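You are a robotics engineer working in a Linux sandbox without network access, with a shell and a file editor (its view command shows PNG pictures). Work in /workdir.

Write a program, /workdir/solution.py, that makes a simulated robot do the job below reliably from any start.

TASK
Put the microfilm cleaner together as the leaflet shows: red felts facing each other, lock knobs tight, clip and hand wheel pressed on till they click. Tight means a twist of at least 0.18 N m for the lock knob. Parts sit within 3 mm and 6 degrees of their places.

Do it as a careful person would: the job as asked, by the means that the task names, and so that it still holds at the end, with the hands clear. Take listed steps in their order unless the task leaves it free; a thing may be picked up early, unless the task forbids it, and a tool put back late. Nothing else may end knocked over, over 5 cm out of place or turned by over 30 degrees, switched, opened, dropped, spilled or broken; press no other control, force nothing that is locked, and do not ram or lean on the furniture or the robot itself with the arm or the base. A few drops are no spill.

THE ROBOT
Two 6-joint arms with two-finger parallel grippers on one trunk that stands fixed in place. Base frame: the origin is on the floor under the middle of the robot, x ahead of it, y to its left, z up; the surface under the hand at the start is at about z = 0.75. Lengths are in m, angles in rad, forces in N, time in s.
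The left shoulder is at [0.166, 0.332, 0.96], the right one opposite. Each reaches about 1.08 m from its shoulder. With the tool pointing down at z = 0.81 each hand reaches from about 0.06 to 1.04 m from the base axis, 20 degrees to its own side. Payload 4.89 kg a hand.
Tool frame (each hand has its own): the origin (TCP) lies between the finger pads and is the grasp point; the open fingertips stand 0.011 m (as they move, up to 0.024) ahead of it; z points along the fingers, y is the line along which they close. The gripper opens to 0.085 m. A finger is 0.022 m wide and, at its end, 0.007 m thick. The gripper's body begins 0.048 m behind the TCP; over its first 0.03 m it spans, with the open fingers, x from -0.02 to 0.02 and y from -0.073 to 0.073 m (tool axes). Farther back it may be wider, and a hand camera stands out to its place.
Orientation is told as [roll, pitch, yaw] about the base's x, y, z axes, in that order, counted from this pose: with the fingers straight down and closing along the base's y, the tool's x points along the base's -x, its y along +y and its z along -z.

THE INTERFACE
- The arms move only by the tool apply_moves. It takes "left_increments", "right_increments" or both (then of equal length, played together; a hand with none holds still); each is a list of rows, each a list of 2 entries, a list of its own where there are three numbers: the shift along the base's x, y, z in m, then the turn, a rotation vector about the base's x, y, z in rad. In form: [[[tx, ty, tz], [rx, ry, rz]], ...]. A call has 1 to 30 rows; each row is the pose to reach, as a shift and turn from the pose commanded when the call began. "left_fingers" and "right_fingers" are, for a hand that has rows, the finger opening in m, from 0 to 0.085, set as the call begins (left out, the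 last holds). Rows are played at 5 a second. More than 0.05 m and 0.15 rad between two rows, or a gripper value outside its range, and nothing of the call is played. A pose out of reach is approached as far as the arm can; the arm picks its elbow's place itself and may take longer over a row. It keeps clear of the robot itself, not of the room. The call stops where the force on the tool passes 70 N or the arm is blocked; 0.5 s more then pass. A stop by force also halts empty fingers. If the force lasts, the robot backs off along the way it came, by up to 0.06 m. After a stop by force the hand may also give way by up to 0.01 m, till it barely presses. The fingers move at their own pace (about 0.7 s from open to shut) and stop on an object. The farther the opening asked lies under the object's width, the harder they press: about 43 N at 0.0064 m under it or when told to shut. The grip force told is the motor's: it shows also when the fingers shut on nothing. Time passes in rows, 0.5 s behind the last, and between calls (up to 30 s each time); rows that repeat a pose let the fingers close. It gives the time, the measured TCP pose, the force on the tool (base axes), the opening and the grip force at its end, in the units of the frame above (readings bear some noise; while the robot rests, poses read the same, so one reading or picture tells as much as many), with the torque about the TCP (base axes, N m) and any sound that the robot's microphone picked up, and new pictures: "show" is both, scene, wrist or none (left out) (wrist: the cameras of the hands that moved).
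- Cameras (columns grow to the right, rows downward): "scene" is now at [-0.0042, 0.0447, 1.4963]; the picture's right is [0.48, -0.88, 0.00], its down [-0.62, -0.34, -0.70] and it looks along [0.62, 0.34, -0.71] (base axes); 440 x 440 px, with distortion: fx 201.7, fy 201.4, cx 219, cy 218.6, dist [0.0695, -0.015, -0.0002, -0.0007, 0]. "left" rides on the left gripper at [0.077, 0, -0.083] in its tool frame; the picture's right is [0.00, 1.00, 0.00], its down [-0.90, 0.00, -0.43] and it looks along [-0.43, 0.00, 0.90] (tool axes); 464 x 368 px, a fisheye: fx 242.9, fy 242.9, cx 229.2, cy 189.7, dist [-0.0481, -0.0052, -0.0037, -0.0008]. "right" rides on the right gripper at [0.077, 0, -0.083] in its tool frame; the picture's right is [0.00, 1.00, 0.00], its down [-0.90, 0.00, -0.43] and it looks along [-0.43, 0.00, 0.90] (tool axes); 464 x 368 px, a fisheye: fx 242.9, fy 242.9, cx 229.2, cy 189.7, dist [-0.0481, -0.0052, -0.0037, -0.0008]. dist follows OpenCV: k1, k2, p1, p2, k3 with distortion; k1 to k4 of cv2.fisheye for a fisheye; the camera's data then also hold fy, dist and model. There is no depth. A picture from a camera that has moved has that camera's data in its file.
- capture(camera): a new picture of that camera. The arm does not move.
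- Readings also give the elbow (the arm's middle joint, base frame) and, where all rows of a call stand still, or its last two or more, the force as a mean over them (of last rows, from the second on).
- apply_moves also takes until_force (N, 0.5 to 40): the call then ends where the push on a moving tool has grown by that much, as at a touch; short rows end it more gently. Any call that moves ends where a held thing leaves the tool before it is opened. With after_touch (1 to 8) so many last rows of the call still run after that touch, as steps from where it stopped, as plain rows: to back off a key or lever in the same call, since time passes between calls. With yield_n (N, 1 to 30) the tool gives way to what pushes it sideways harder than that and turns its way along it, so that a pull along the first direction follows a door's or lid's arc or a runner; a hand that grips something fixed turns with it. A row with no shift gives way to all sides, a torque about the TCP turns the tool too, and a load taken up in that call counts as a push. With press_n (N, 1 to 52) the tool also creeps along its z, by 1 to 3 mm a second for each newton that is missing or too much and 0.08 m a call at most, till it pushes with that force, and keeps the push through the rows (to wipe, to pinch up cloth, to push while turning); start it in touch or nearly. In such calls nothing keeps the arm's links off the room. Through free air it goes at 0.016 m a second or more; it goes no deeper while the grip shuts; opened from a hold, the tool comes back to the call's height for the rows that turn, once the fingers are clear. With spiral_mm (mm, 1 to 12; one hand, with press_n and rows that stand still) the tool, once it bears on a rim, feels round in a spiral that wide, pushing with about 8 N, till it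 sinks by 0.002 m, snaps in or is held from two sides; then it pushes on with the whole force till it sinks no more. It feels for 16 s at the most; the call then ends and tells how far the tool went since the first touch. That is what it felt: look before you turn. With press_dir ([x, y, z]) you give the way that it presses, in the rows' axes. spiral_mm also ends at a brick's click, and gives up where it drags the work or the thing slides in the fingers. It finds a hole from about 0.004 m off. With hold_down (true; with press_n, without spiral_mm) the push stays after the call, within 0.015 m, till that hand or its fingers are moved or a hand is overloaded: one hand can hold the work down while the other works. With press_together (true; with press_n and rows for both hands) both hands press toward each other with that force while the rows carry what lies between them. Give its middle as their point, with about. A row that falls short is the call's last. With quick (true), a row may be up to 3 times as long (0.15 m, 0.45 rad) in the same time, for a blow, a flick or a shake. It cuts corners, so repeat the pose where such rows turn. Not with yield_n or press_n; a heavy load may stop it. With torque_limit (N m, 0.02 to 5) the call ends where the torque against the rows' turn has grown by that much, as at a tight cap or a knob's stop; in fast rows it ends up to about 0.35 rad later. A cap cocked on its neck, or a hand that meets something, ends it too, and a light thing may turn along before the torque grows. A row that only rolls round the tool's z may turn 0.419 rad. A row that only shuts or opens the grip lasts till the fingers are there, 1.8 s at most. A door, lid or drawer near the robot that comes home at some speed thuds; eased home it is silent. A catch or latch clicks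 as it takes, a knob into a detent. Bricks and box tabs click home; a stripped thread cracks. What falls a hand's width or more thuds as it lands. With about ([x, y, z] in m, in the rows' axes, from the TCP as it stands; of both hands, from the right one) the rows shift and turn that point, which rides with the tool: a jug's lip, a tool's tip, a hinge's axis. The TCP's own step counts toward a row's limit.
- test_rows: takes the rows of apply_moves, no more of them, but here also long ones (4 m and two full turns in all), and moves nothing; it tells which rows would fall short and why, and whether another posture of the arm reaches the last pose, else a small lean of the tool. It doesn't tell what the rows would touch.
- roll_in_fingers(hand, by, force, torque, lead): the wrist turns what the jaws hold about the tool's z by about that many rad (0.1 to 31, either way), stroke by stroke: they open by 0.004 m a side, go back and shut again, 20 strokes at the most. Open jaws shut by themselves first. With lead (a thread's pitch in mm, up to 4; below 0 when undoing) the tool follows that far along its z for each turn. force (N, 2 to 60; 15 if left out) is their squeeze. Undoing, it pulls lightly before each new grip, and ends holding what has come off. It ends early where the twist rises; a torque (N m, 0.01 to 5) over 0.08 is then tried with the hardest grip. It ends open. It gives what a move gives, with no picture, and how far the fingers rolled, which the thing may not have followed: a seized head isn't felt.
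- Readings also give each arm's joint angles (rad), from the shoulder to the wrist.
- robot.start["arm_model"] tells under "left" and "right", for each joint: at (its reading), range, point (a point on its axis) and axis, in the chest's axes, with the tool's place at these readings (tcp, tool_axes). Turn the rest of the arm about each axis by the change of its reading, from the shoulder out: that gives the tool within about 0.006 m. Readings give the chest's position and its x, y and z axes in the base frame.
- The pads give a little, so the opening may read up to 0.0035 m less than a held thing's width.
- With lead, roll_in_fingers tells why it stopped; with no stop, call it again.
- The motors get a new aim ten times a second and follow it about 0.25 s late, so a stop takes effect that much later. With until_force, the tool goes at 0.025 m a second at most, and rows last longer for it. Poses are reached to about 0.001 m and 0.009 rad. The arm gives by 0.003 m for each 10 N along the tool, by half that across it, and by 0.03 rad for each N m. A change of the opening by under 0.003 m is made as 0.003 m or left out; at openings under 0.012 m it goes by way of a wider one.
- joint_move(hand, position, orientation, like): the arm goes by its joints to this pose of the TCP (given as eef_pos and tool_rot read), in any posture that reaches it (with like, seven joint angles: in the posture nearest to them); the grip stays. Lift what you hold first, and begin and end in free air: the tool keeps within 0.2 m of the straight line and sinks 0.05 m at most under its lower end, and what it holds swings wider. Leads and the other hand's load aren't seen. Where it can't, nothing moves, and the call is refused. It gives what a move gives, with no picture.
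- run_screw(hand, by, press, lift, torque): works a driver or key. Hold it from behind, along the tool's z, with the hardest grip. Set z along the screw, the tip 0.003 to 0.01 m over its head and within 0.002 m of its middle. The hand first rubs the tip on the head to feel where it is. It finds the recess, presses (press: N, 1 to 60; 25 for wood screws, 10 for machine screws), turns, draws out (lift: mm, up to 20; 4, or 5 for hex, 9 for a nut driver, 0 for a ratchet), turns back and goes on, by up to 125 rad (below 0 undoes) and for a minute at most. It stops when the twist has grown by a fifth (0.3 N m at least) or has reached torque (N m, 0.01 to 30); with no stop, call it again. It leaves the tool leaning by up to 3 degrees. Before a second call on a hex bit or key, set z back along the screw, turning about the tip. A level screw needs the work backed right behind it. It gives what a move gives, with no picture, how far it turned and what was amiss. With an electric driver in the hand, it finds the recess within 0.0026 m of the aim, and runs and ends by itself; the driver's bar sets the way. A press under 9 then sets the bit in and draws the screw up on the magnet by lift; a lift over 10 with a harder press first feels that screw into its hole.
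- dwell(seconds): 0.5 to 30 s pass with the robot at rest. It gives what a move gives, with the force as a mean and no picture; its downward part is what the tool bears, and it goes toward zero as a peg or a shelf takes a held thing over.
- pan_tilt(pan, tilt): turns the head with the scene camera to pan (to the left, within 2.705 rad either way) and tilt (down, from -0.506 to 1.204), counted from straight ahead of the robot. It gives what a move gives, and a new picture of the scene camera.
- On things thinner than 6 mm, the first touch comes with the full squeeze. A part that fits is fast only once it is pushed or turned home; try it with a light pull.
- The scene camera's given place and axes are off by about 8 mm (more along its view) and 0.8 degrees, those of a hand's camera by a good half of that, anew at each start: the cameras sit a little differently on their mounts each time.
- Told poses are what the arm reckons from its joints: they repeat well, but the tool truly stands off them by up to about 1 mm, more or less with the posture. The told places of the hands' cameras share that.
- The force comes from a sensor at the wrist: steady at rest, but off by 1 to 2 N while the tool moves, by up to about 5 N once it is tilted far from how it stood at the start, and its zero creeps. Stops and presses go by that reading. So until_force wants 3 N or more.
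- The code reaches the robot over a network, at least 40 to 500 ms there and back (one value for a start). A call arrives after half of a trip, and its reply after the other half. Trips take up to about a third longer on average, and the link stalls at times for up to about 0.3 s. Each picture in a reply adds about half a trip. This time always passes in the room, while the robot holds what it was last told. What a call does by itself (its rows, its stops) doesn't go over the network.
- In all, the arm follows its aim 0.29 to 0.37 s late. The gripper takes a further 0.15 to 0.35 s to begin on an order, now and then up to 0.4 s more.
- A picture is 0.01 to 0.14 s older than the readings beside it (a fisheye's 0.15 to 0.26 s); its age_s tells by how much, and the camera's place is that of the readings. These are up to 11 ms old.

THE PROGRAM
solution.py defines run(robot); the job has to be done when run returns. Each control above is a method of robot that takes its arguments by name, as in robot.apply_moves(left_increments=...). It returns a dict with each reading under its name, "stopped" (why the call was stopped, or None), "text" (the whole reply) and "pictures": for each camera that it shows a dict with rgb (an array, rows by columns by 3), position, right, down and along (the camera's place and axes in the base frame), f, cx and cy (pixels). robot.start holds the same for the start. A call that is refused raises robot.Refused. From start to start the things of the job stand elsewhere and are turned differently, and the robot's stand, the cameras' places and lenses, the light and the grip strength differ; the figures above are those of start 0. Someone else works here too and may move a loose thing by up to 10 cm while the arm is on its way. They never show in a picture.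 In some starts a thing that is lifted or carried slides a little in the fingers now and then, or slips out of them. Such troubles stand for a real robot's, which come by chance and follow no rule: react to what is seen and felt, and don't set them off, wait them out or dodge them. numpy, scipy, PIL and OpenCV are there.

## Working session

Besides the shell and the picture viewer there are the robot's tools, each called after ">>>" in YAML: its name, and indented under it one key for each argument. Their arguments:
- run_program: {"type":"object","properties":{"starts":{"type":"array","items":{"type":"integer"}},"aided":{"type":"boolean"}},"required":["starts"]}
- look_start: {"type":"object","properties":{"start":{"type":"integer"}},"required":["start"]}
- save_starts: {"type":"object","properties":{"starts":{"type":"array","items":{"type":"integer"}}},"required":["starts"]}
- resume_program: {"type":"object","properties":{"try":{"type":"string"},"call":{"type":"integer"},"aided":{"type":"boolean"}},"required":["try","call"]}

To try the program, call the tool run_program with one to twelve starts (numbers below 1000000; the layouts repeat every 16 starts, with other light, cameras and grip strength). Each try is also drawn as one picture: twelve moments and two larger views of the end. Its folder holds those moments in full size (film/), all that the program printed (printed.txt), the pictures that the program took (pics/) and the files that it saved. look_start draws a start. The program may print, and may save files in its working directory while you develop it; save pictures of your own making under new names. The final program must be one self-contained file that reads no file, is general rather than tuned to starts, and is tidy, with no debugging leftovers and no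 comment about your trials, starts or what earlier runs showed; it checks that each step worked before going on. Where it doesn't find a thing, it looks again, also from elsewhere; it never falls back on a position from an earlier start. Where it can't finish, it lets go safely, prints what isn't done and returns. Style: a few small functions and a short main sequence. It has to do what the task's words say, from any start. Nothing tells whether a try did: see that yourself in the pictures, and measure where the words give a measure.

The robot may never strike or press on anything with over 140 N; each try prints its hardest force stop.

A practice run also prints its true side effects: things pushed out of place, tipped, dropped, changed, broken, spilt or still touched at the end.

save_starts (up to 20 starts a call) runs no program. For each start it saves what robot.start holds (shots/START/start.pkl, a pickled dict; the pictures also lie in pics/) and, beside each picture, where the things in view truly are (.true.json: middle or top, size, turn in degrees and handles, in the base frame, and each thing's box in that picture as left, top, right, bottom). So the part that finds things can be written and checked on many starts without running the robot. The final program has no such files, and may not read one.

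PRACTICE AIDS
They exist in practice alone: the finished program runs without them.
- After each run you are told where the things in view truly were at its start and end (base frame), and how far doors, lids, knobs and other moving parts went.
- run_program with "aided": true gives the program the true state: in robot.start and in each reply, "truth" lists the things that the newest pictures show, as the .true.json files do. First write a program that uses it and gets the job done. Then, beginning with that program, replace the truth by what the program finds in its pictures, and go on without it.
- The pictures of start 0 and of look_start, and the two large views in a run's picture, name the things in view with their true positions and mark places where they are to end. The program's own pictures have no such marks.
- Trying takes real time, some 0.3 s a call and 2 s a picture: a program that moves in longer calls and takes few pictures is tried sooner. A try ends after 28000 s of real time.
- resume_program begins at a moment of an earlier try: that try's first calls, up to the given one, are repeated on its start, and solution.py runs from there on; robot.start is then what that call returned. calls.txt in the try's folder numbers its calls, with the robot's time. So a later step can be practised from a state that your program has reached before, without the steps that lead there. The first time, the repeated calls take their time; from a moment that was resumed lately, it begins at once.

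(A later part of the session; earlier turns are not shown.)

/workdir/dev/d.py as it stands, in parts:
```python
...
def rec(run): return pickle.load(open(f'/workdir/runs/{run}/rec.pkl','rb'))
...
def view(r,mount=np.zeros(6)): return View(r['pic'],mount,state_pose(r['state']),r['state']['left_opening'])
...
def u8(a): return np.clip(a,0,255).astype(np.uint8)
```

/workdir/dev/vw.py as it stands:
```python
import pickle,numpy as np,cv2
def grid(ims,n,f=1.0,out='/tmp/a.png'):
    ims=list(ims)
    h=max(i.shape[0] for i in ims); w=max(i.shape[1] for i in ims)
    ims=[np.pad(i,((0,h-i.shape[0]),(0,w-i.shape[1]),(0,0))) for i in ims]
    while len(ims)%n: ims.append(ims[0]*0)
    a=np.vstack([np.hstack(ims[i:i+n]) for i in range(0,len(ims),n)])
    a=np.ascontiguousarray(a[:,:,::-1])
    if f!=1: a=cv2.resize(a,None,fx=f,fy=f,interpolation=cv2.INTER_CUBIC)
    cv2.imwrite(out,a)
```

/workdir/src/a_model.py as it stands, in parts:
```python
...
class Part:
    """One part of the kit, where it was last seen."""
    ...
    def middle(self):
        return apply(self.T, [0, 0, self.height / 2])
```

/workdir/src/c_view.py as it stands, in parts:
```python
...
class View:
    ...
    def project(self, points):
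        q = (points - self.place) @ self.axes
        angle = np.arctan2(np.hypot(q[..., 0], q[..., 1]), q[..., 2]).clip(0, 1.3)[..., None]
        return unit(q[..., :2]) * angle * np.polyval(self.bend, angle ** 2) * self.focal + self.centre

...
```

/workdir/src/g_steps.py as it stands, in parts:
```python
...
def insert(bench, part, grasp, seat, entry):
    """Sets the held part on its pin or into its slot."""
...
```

```bash
cd /workdir; cut -c1-170 runs/011_start32/log.txt | grep -v "^   pre\|^   shut\|^   near\|^   high" | head -130
```

```text
calibrated [-0.6  0.2 -5.2 -2.2 -2.4  8.3] [0.6598 0.4499 0.7801] -0.0005 0.56
film platter 50.0
   ferry
   at      m 0.70 fit-prior [0. 0. 0.] pitch -0.0 w 0.0429 | true-prior [-0.7  0.  -0.7] tilt 0 dyaw 0.7
   lifted  m 0.67 fit-prior [-0.1  0.  -0.7] pitch -0.7 w 0.0249 | true-prior [-1.  -0.7 -0.6] tilt 0 dyaw 0.8
   ferry   m 0.70 fit-prior [ 0.6  0.2 -0.6] pitch 0.1 w 0.0249 | true-prior [-0.7 -0.2 -0.1] tilt 0 dyaw 1.3
film platter 76.3
   at      m 0.73 fit-prior [0. 0. 0.] pitch 0.0 w 0.0435 | true-prior [ 0.2 -0.1 -1.9] tilt 0 dyaw -2.4
   lifted  m 0.70 fit-prior [-0.2 -0.2 -1. ] pitch 0.8 w 0.0249 | true-prior [-0.3  0.2 -2.1] tilt 0 dyaw -2.4
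   above   m 0.81 fit-prior [ 0.1  0.2 -0.8] pitch -0.4 w 0.0249 | true-prior [ 0.3  0.2 -1.9] tilt 0 dyaw -1.9
   down 1.3 off [-0.  -0.2] [-0.3, 0.4, 1.3]
   seated  m 0.74 fit-prior [ 0.   0.2 -0.6] pitch -0.5 w 0.0249 | true-prior [ 0.3  0.1 -0.9] tilt 0 dyaw -1.9
   done    m 0.72 fit-prior [-0.1 -0.1  0.9] pitch 0.0 w 0.06 | true-prior [ 0.2 -0.  -0.6] tilt 0 dyaw -5.0
film platter 110.2
   at      m 0.74 fit-prior [0. 0. 0.] pitch 0.0 w 0.0432 | true-prior [ 0.7 -0.2 -2.1] tilt 0 dyaw 1.5
   lifted  m 0.71 fit-prior [ 0.1  0.2 -0.2] pitch 0.3 w 0.0249 | true-prior [ 0.2  0.6 -1.8] tilt 0 dyaw 1.5
   above   m 0.83 fit-prior [ 0.1 -0.  -1.5] pitch -0.2 w 0.0249 | true-prior [ 0.3  0.4 -2.2] tilt 0 dyaw 0.8
   down 1.8 off [ 0.4 -0.3] [-0.1, 0.4, 1.0]
   seated  m 0.76 fit-prior [-0.2  0.4 -0.7] pitch -0.3 w 0.0249 | true-prior [ 0.1  0.5 -1.4] tilt 0 dyaw 0.8
   done    m 0.77 fit-prior [ 0.  -0.2  1.1] pitch -0.0 w 0.06 | true-prior [ 0.3 -0.  -0.6] tilt 0 dyaw 0.8
film roll 142.4
   TROUBLE film roll it is no longer where it was seen
   gone film roll
film roll 151.4
   at      m 0.91 fit-prior [0. 0. 0.] pitch -0.0 w 0.0747 | true-prior [-0.3  0.1 -1.2] tilt 0 dyaw 0.0
   TROUBLE film roll the arm was stopped on its way (stopped in row 3 (left hand): the held thing left the tool; the commanded pose is now the measured one)
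film roll 168.0
   at      m 0.92 fit-prior [0. 0. 0.] pitch 0.0 w 0.0753 | true-prior [ 0.5  0.3 -0.7] tilt 0 dyaw 0.0
   lifted  m 0.99 fit-prior [-0.   0.3 -0.6] pitch -0.6 w 0.0567 | true-prior [-0.4  0.1 -0.2] tilt 0 dyaw 0.0
   above   m 0.97 fit-prior [-0.5  0.3 -0.4] pitch -0.9 w 0.0564 | true-prior [-0.8  0.3 -1.1] tilt 0 dyaw 0.0
   down 0.9 off [0.2 0.6] [0.5, 1.7, 1.6]
   seated  m 0.90 fit-prior [-0.4 -0.2 -0.7] pitch -0.9 w 0.0564 | true-prior [-1.   0.1 -0. ] tilt 0 dyaw 0.0
   done    m 0.95 fit-prior [-0.3  0.5 -0.2] pitch -0.0 w 0.0603 | true-prior [-0.6  0.6 -0.1] tilt 0 dyaw 0.0
empty core 197.9
   at      m 0.96 fit-prior [0. 0. 0.] pitch -0.0 w 0.0684 | true-prior [-0.3  0.2 -1.1] tilt 0 dyaw 0.0
   lifted  m 0.93 fit-prior [-0.3  0.5  0.2] pitch -0.5 w 0.0501 | true-prior [ 0.   0.7 -1.3] tilt 0 dyaw 0.0
   above   m 0.96 fit-prior [ 0.3  0.7 -0.3] pitch -0.9 w 0.0501 | true-prior [ 0.3  0.1 -0.4] tilt 0 dyaw 0.0
   down 1.4 off [ 0.5 -0.9] [-0.2, 0.0, 1.3]
   seated  m 0.86 fit-prior [ 0.5  0.4 -1.4] pitch -0.6 w 0.0501 | true-prior [-0.3  0.1 -0.5] tilt 0 dyaw 0.0
   done    m 0.94 fit-prior [ 0.6 -0.4 -0.3] pitch 0.0 w 0.0615 | true-prior [ 0.2 -0.9 -0.1] tilt 0 dyaw 0.0
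lock knob 229.4
   TROUBLE lock knob there is no room to look at it
lock knob 231.4
   TROUBLE lock knob there is no room to look at it
lock knob 233.4
   TROUBLE lock knob there is no room to look at it
lock knob 235.4
   TROUBLE lock knob there is no room to look at it
lock knob 237.2
   TROUBLE lock knob there is no room to look at it
lock knob 239.2
   at      m 0.52 fit-prior [0. 0. 0.] pitch -0.0 w 0.0492 | true-prior [ 0.2 -0.2  0.3] tilt 0 dyaw 0.0
   lifted  m 0.54 fit-prior [-3.1  0.2  3.9] pitch 5.5 w 0.0297 | true-prior [ 0.5  0.1 -0.4] tilt 0 dyaw 0.0
   above   m 0.71 fit-prior [-2.8  0.1  3.8] pitch 7.2 w 0.0297 | true-prior [ 0.7 -0.3  0.4] tilt 0 dyaw 0.0
   down -0.7 off [-0.  0.] [0.4, 0.3, 1.0]
   seated  m 0.69 fit-prior [-3.7  0.3  4.8] pitch 7.5 w 0.0297 | true-prior [0.6 0.2 0. ] tilt 0 dyaw 0.0
   stroke 5.31 False 3.8 [-0.7, 0.8, 0.9] [-0.09, -0.03, 0.02] 2.2
   stroke 10.72 False 3.1 [-1.1, 1.3, 0.8] [-0.34, -0.21, 0.02] 17.7
   stroke 16.12 False 2.2 [-0.5, 0.4, 0.3] [-0.06, -0.1, 0.04] 16.8
   stroke 21.53 False 1.1 [-1.0, 1.3, 0.7] [-0.15, -0.11, 0.03] 17.9
   stroke 26.94 False 0.3 [0.4, 0.9, 0.9] [-0.12, 0.03, 0.03] 18.0
   stroke 32.34 False -0.4 [-1.4, 0.5, 0.3] [-0.07, -0.17, -0.02] 2.0
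   stroke 32.58 True -0.4 [-0.5, 0.1, 1.8] [-0.04, -0.04, -0.06] 17.5
   twist True -0.05 [-0.02, -0.15, -0.2]
   done    m 0.46 fit-prior [0.5 0.3 0.3] pitch 0.0 w 0.06 | true-prior [-0.7  0.2 -0.1] tilt 0 dyaw 0.0
felt pad block 350.3
   at      m 0.92 fit-prior [0. 0. 0.] pitch -0.0 w 0.048 | true-prior [-0.2 -0.5 -0.5] tilt 0 dyaw -0.2
   lifted  m 0.98 fit-prior [ 0.5  0.3 -0. ] pitch -1.8 w 0.03 | true-prior [ 0.3 -0.3 -0.1] tilt 0 dyaw -0.0
   above   m 0.92 fit-prior [ 0.2 -0.  -0.7] pitch -1.5 w 0.03 | true-prior [-0.4 -0.4  0.2] tilt 0 dyaw 0.2
   down -0.4 off [0.2 0.3] [0.3, 1.2, 1.9]
   seated  m 0.94 fit-prior [-0.6  0.1  0.5] pitch -1.2 w 0.03 | true-prior [-0.5 -0.2  0.8] tilt 0 dyaw 0.1
   done    m 0.78 fit-prior [ 0.   0.1 -0.1] pitch 0.0 w 0.0597 | true-prior [-0.2  0.1 -0.6] tilt 0 dyaw 1.5
felt pad block 380.0
   at      m 0.80 fit-prior [0. 0. 0.] pitch 0.0 w 0.0483 | true-prior [-0.7  0.6 -0.5] tilt 0 dyaw -0.2
   lifted  m 0.89 fit-prior [-0.3  0.1  0.1] pitch 0.9 w 0.03 | true-prior [-0.7  0.4  0.3] tilt 0 dyaw -0.3
   above   m 0.76 fit-prior [-1.5  0.   0.6] pitch -0.8 w 0.03 | true-prior [-0.1  0.2 -0.6] tilt 1 dyaw 0.2
   down -0.0 off [-0.1 -0.2] [-0.8, 0.5, 2.1]
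   seated  m 0.82 fit-prior [-0.3  0.2 -0.1] pitch 2.2 w 0.03 | true-prior [-0.3  0.2  0.4] tilt 0 dyaw -0.0
   done    m 0.88 fit-prior [-1.1  0.1  0.2] pitch 0.0 w 0.0597 | true-prior [-0.4  0.1 -0.6] tilt 0 dyaw -0.4
pad clip 414.0
   at      m 0.95 fit-prior [0. 0. 0.] pitch -0.0 w 0.0465 | true-prior [-0.5  0.  -0.7] tilt 0 dyaw -0.4
   lifted  m 0.98 fit-prior [0.2 0.3 0.4] pitch -0.2 w 0.0279 | true-prior [-0.1 -0.1 -0.3] tilt 0 dyaw -0.3
   above   m 0.90 fit-prior [0.2 0.2 0.6] pitch -0.4 w 0.0279 | true-prior [-0.   0.5 -1. ] tilt 0 dyaw 0.1
   down 0.0 off [0.1 0.3] [-0.8, 0.0, 2.6]
   seated  m 0.94 fit-prior [-0.1  0.2  0.7] pitch -0.3 w 0.0279 | true-prior [-0.1 -0.1 -0.1] tilt 0 dyaw 0.1
   touch 0.6
   [heard] 453.3 snap
   done    m 0.77 fit-prior [0.2 0.2 0.1] pitch -0.0 w 0.0597 | true-prior [ 0.1 -0.2 -0.1] tilt 0 dyaw 0.1
dust roller 456.7
   at      m 0.96 fit-prior [0. 0. 0.] pitch 0.0 w 0.0525 | true-prior [-0.2  0.1 -0.4] tilt 0 dyaw 0.0
   lifted  m 0.96 fit-prior [ 0.4  0.3 -1.1] pitch -0.4 w 0.0339 | true-prior [ 0.3  0.3 -0.5] tilt 0 dyaw 0.0
   above   m 0.87 fit-prior [-0.5 -0.   0.7] pitch -1.0 w 0.0339 | true-prior [-0.  -0.1 -0.3] tilt 1 dyaw 0.0
   down 0.1 off [0.4 0. ] [-0.6, 0.1, 1.2]
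   seated  m 0.89 fit-prior [-0.   0.3 -0.1] pitch -0.7 w 0.0339 | true-prior [-0.1  0.   0.3] tilt 1 dyaw 0.0
   done    m 0.92 fit-prior [-0.4  0.5 -0. ] pitch -0.0 w 0.0597 | true-prior [ 0.2 -0.  -0.6] tilt 0 dyaw 0.0
guide roller 484.8
   at      m 0.75 fit-prior [0. 0. 0.] pitch 0.0 w 0.0408 | true-prior [-0.2  0.1 -1.1] tilt 0 dyaw 0.0
   lifted  m 0.75 fit-prior [ 1.8  0.7 -3. ] pitch 2.1 w 0.0219 | true-prior [-0.2  0.3 -0.9] tilt 0 dyaw 0.0
   above   m 0.60 fit-prior [ 1.8  0.3 -2.3] pitch 2.1 w 0.0219 | true-prior [ 0.1  0.2 -0.3] tilt 0 dyaw 0.0
   down 0.1 off [0.  0.2] [-0.2, 1.0, 2.1]
   seated  m 0.67 fit-prior [-1.4  0.6  0.8] pitch 3.9 w 0.0219 | true-prior [-0.2 -0.2  0.3] tilt 0 dyaw 0.0
   done    m 0.76 fit-prior [0.6 0.2 0.2] pitch -0.0 w 0.06 | true-prior [ 1.1 -0.3 -0.6] tilt 0 dyaw 0.0
hand wheel 516.0
   ferry
   at      m 0.63 fit-prior [0. 0. 0.] pitch 0.0 w 0.0681 | true-prior [ 0.4 -0.4 -2.4] tilt 0 dyaw -5.4
   lifted  m 0.51 fit-prior [-2.1  0.7  1.5] pitch -0.5 w 0.0501 | true-prior [ 0.9  0.5 -2.6] tilt 0 dyaw -4.4
   ferry   m 0.56 fit-prior [-1.   0.4 -0.3] pitch -0.8 w 0.0501 | true-prior [ 0.7  0.4 -2.7] tilt 0 dyaw -5.1
hand wheel 544.6
   at      m 0.66 fit-prior [0. 0. 0.] pitch -0.0 w 0.0684 | true-prior [ 0.8 -0.2 -1.5] tilt 0 dyaw -1.2
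   lifted  m 0.63 fit-prior [-0.5  0.3  0.2] pitch -0.0 w 0.0501 | true-prior [ 1.   0.4 -2. ] tilt 0 dyaw -1.2
   above   m 0.69 fit-prior [ 0.   0.1 -0.6] pitch -1.1 w 0.0501 | true-prior [ 0.5  0.1 -1.3] tilt 0 dyaw -0.7
   down 0.9 off [-0.5 -0.2] [-0.5, 0.2, 1.1]
   seated  m 0.65 fit-prior [-0.1  0.5  0.1] pitch -0.7 w 0.0501 | true-prior [ 0.8 -0.1 -2. ] tilt 0 dyaw -0.2
   touch 1.5
   [heard] 584.1 snap
   done    m 0.71 fit-prior [0.  0.6 0.8] pitch 0.0 w 0.06 | true-prior [ 0.1  0.7 -0.1] tilt 0 dyaw 0.8
END clock 591.3 cpu 10.3
```

```bash
cd /workdir; grep -n -B12 -A3 "left the tool" runs/011_start35/log.txt | cut -c1-170; grep -h "down\|spiral\|press\|touch\|heard\|twist" runs/011_start{35,40}/log.txt | cut -c1-100
```

```text
51-   TROUBLE lock knob there is no room to look at it
52-lock knob 169.5
53-   TROUBLE lock knob there is no room to look at it
54-lock knob 171.2
55-   TROUBLE lock knob there is no room to look at it
56-lock knob 173.0
57-   high    m 0.63 fit-prior [0. 0. 0.] pitch 0.0 w 0.0853 | true-prior [-0.  -1.  -0.1] tilt 0 dyaw 0.0
58-   pre     m 0.62 fit-prior [-0.8 -0.3  0.4] pitch -0.0 w 0.0491 | true-prior [ 0.1 -1.  -0.1] tilt 0 dyaw 0.0
59-   at      m 0.48 fit-prior [0. 0. 0.] pitch 0.0 w 0.0491 | true-prior [ 0.5 -0.9 -0.1] tilt 0 dyaw 0.0
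60-   shut    m 0.64 fit-prior [-1.5  0.7  1.2] pitch 2.0 w 0.0299 | true-prior [ 0.4 -0.8 -0.5] tilt 0 dyaw 0.0
61-   lifted  m 0.58 fit-prior [-1.9  0.6  2.5] pitch 3.8 w 0.0299 | true-prior [ 0.9 -0.8 -0.1] tilt 0 dyaw 0.0
62-   [heard] 192.1 thud
63:   TROUBLE lock knob the arm was stopped on its way (stopped in row 8 (left hand): the held thing left the tool; the commanded pose is now the measured one)
64-   gone lock knob
65-lock knob 193.6
66-   TROUBLE lock knob there is no room to look at it
   down 1.1 off [ 0.1 -0.1] [0.3, 0.1, 1.6]
   down 1.2 off [ 0.3 -0.1] [-0.1, 0.3, 0.9]
   down 0.5 off [0.  0.5] [0.3, 0.3, 1.2]
   down 0.6 off [ 0.2 -0.6] [1.0, 0.6, 1.6]
   [heard] 192.1 thud
   down 0.3 off [0.6 0.3] [-1.1, -0.3, 0.3]
   down 32.9 off [0.1 0.1] [1.1, 0.3, -1.2]
   spiral 0.1 [ 1.  -0.5] stopped in row 3 (left hand): it sank and bears again, or is held from two
   down 0.1
   down 0.6 off [0.8 0.3] [0.0, -0.9, 0.3]
   down 0.8 off [ 0.6 -0. ] [-0.1, -0.8, 0.7]
   down -1.4 off [0.2 0.1] [0.0, -0.3, 1.0]
   twist True -0.01 [0.48, 0.0, -0.08]
   down 0.5 off [-1. -0.] [0.8, -0.6, 0.4]
   down -0.0 off [-0.  0.] [-0.3, -0.3, 1.1]
   touch 0.2
   press 0.1 [-0.7, 0.4, 7.2]
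   press 0.1 [-3.1, 0.1, 14.7]
   press 0.0 [-4.7, 0.3, 21.5]
   press -0.1 [-6.7, 0.3, 29.0]
   [heard] 440.7 snap
   press -1.1 [-9.7, 0.6, 34.2]
   down -0.3 off [ 0.  -0.1] [0.4, -0.8, 0.5]
   down 0.2 off [-0.3  0.3] [-0.1, -1.3, 1.4]
   touch 1.2
   press 1.0 [-0.7, -0.5, 7.5]
   press 0.7 [-2.6, -0.1, 14.4]
   press 0.5 [-4.8, 0.7, 21.8]
   press 0.4 [-4.5, -1.6, 26.2]
   [heard] 541.8 snap
   press -0.9 [-7.8, 2.1, 33.5]
```

```bash
cd /workdir; python3 - <<'E'
import sys; sys.path.insert(0,'dev')
from d import *
ims=[]
R=rec('011_start40'); R2=rec('011_start32')
for name in ['lock knob','hand wheel','guide roller','film platter']:
    RR=R2 if name!='hand wheel' else R
    for tag in ('high','pre','at','lifted','above'):
        r=[r for r in RR['rec'] if r['tag']==tag+' '+name and 'fit' in r][-1]
        v=view(r,RR['extra']['mount']); p=Part(name,r['prior'] if tag in('lifted','above') else r['fit'])
        c=v.project(p.middle()); f=3 if name in('hand wheel',) else 4; half=180/f
        M=np.array([[f,0,f*(half-c[0])],[0,f,f*(half-c[1])]])
        ims.append(cv2.warpAffine(u8(255*(v.rgb/255)**0.7),M,(360,360),flags=cv2.INTER_CUBIC))
grid(ims,5)
E
```

```text
(no output)
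```

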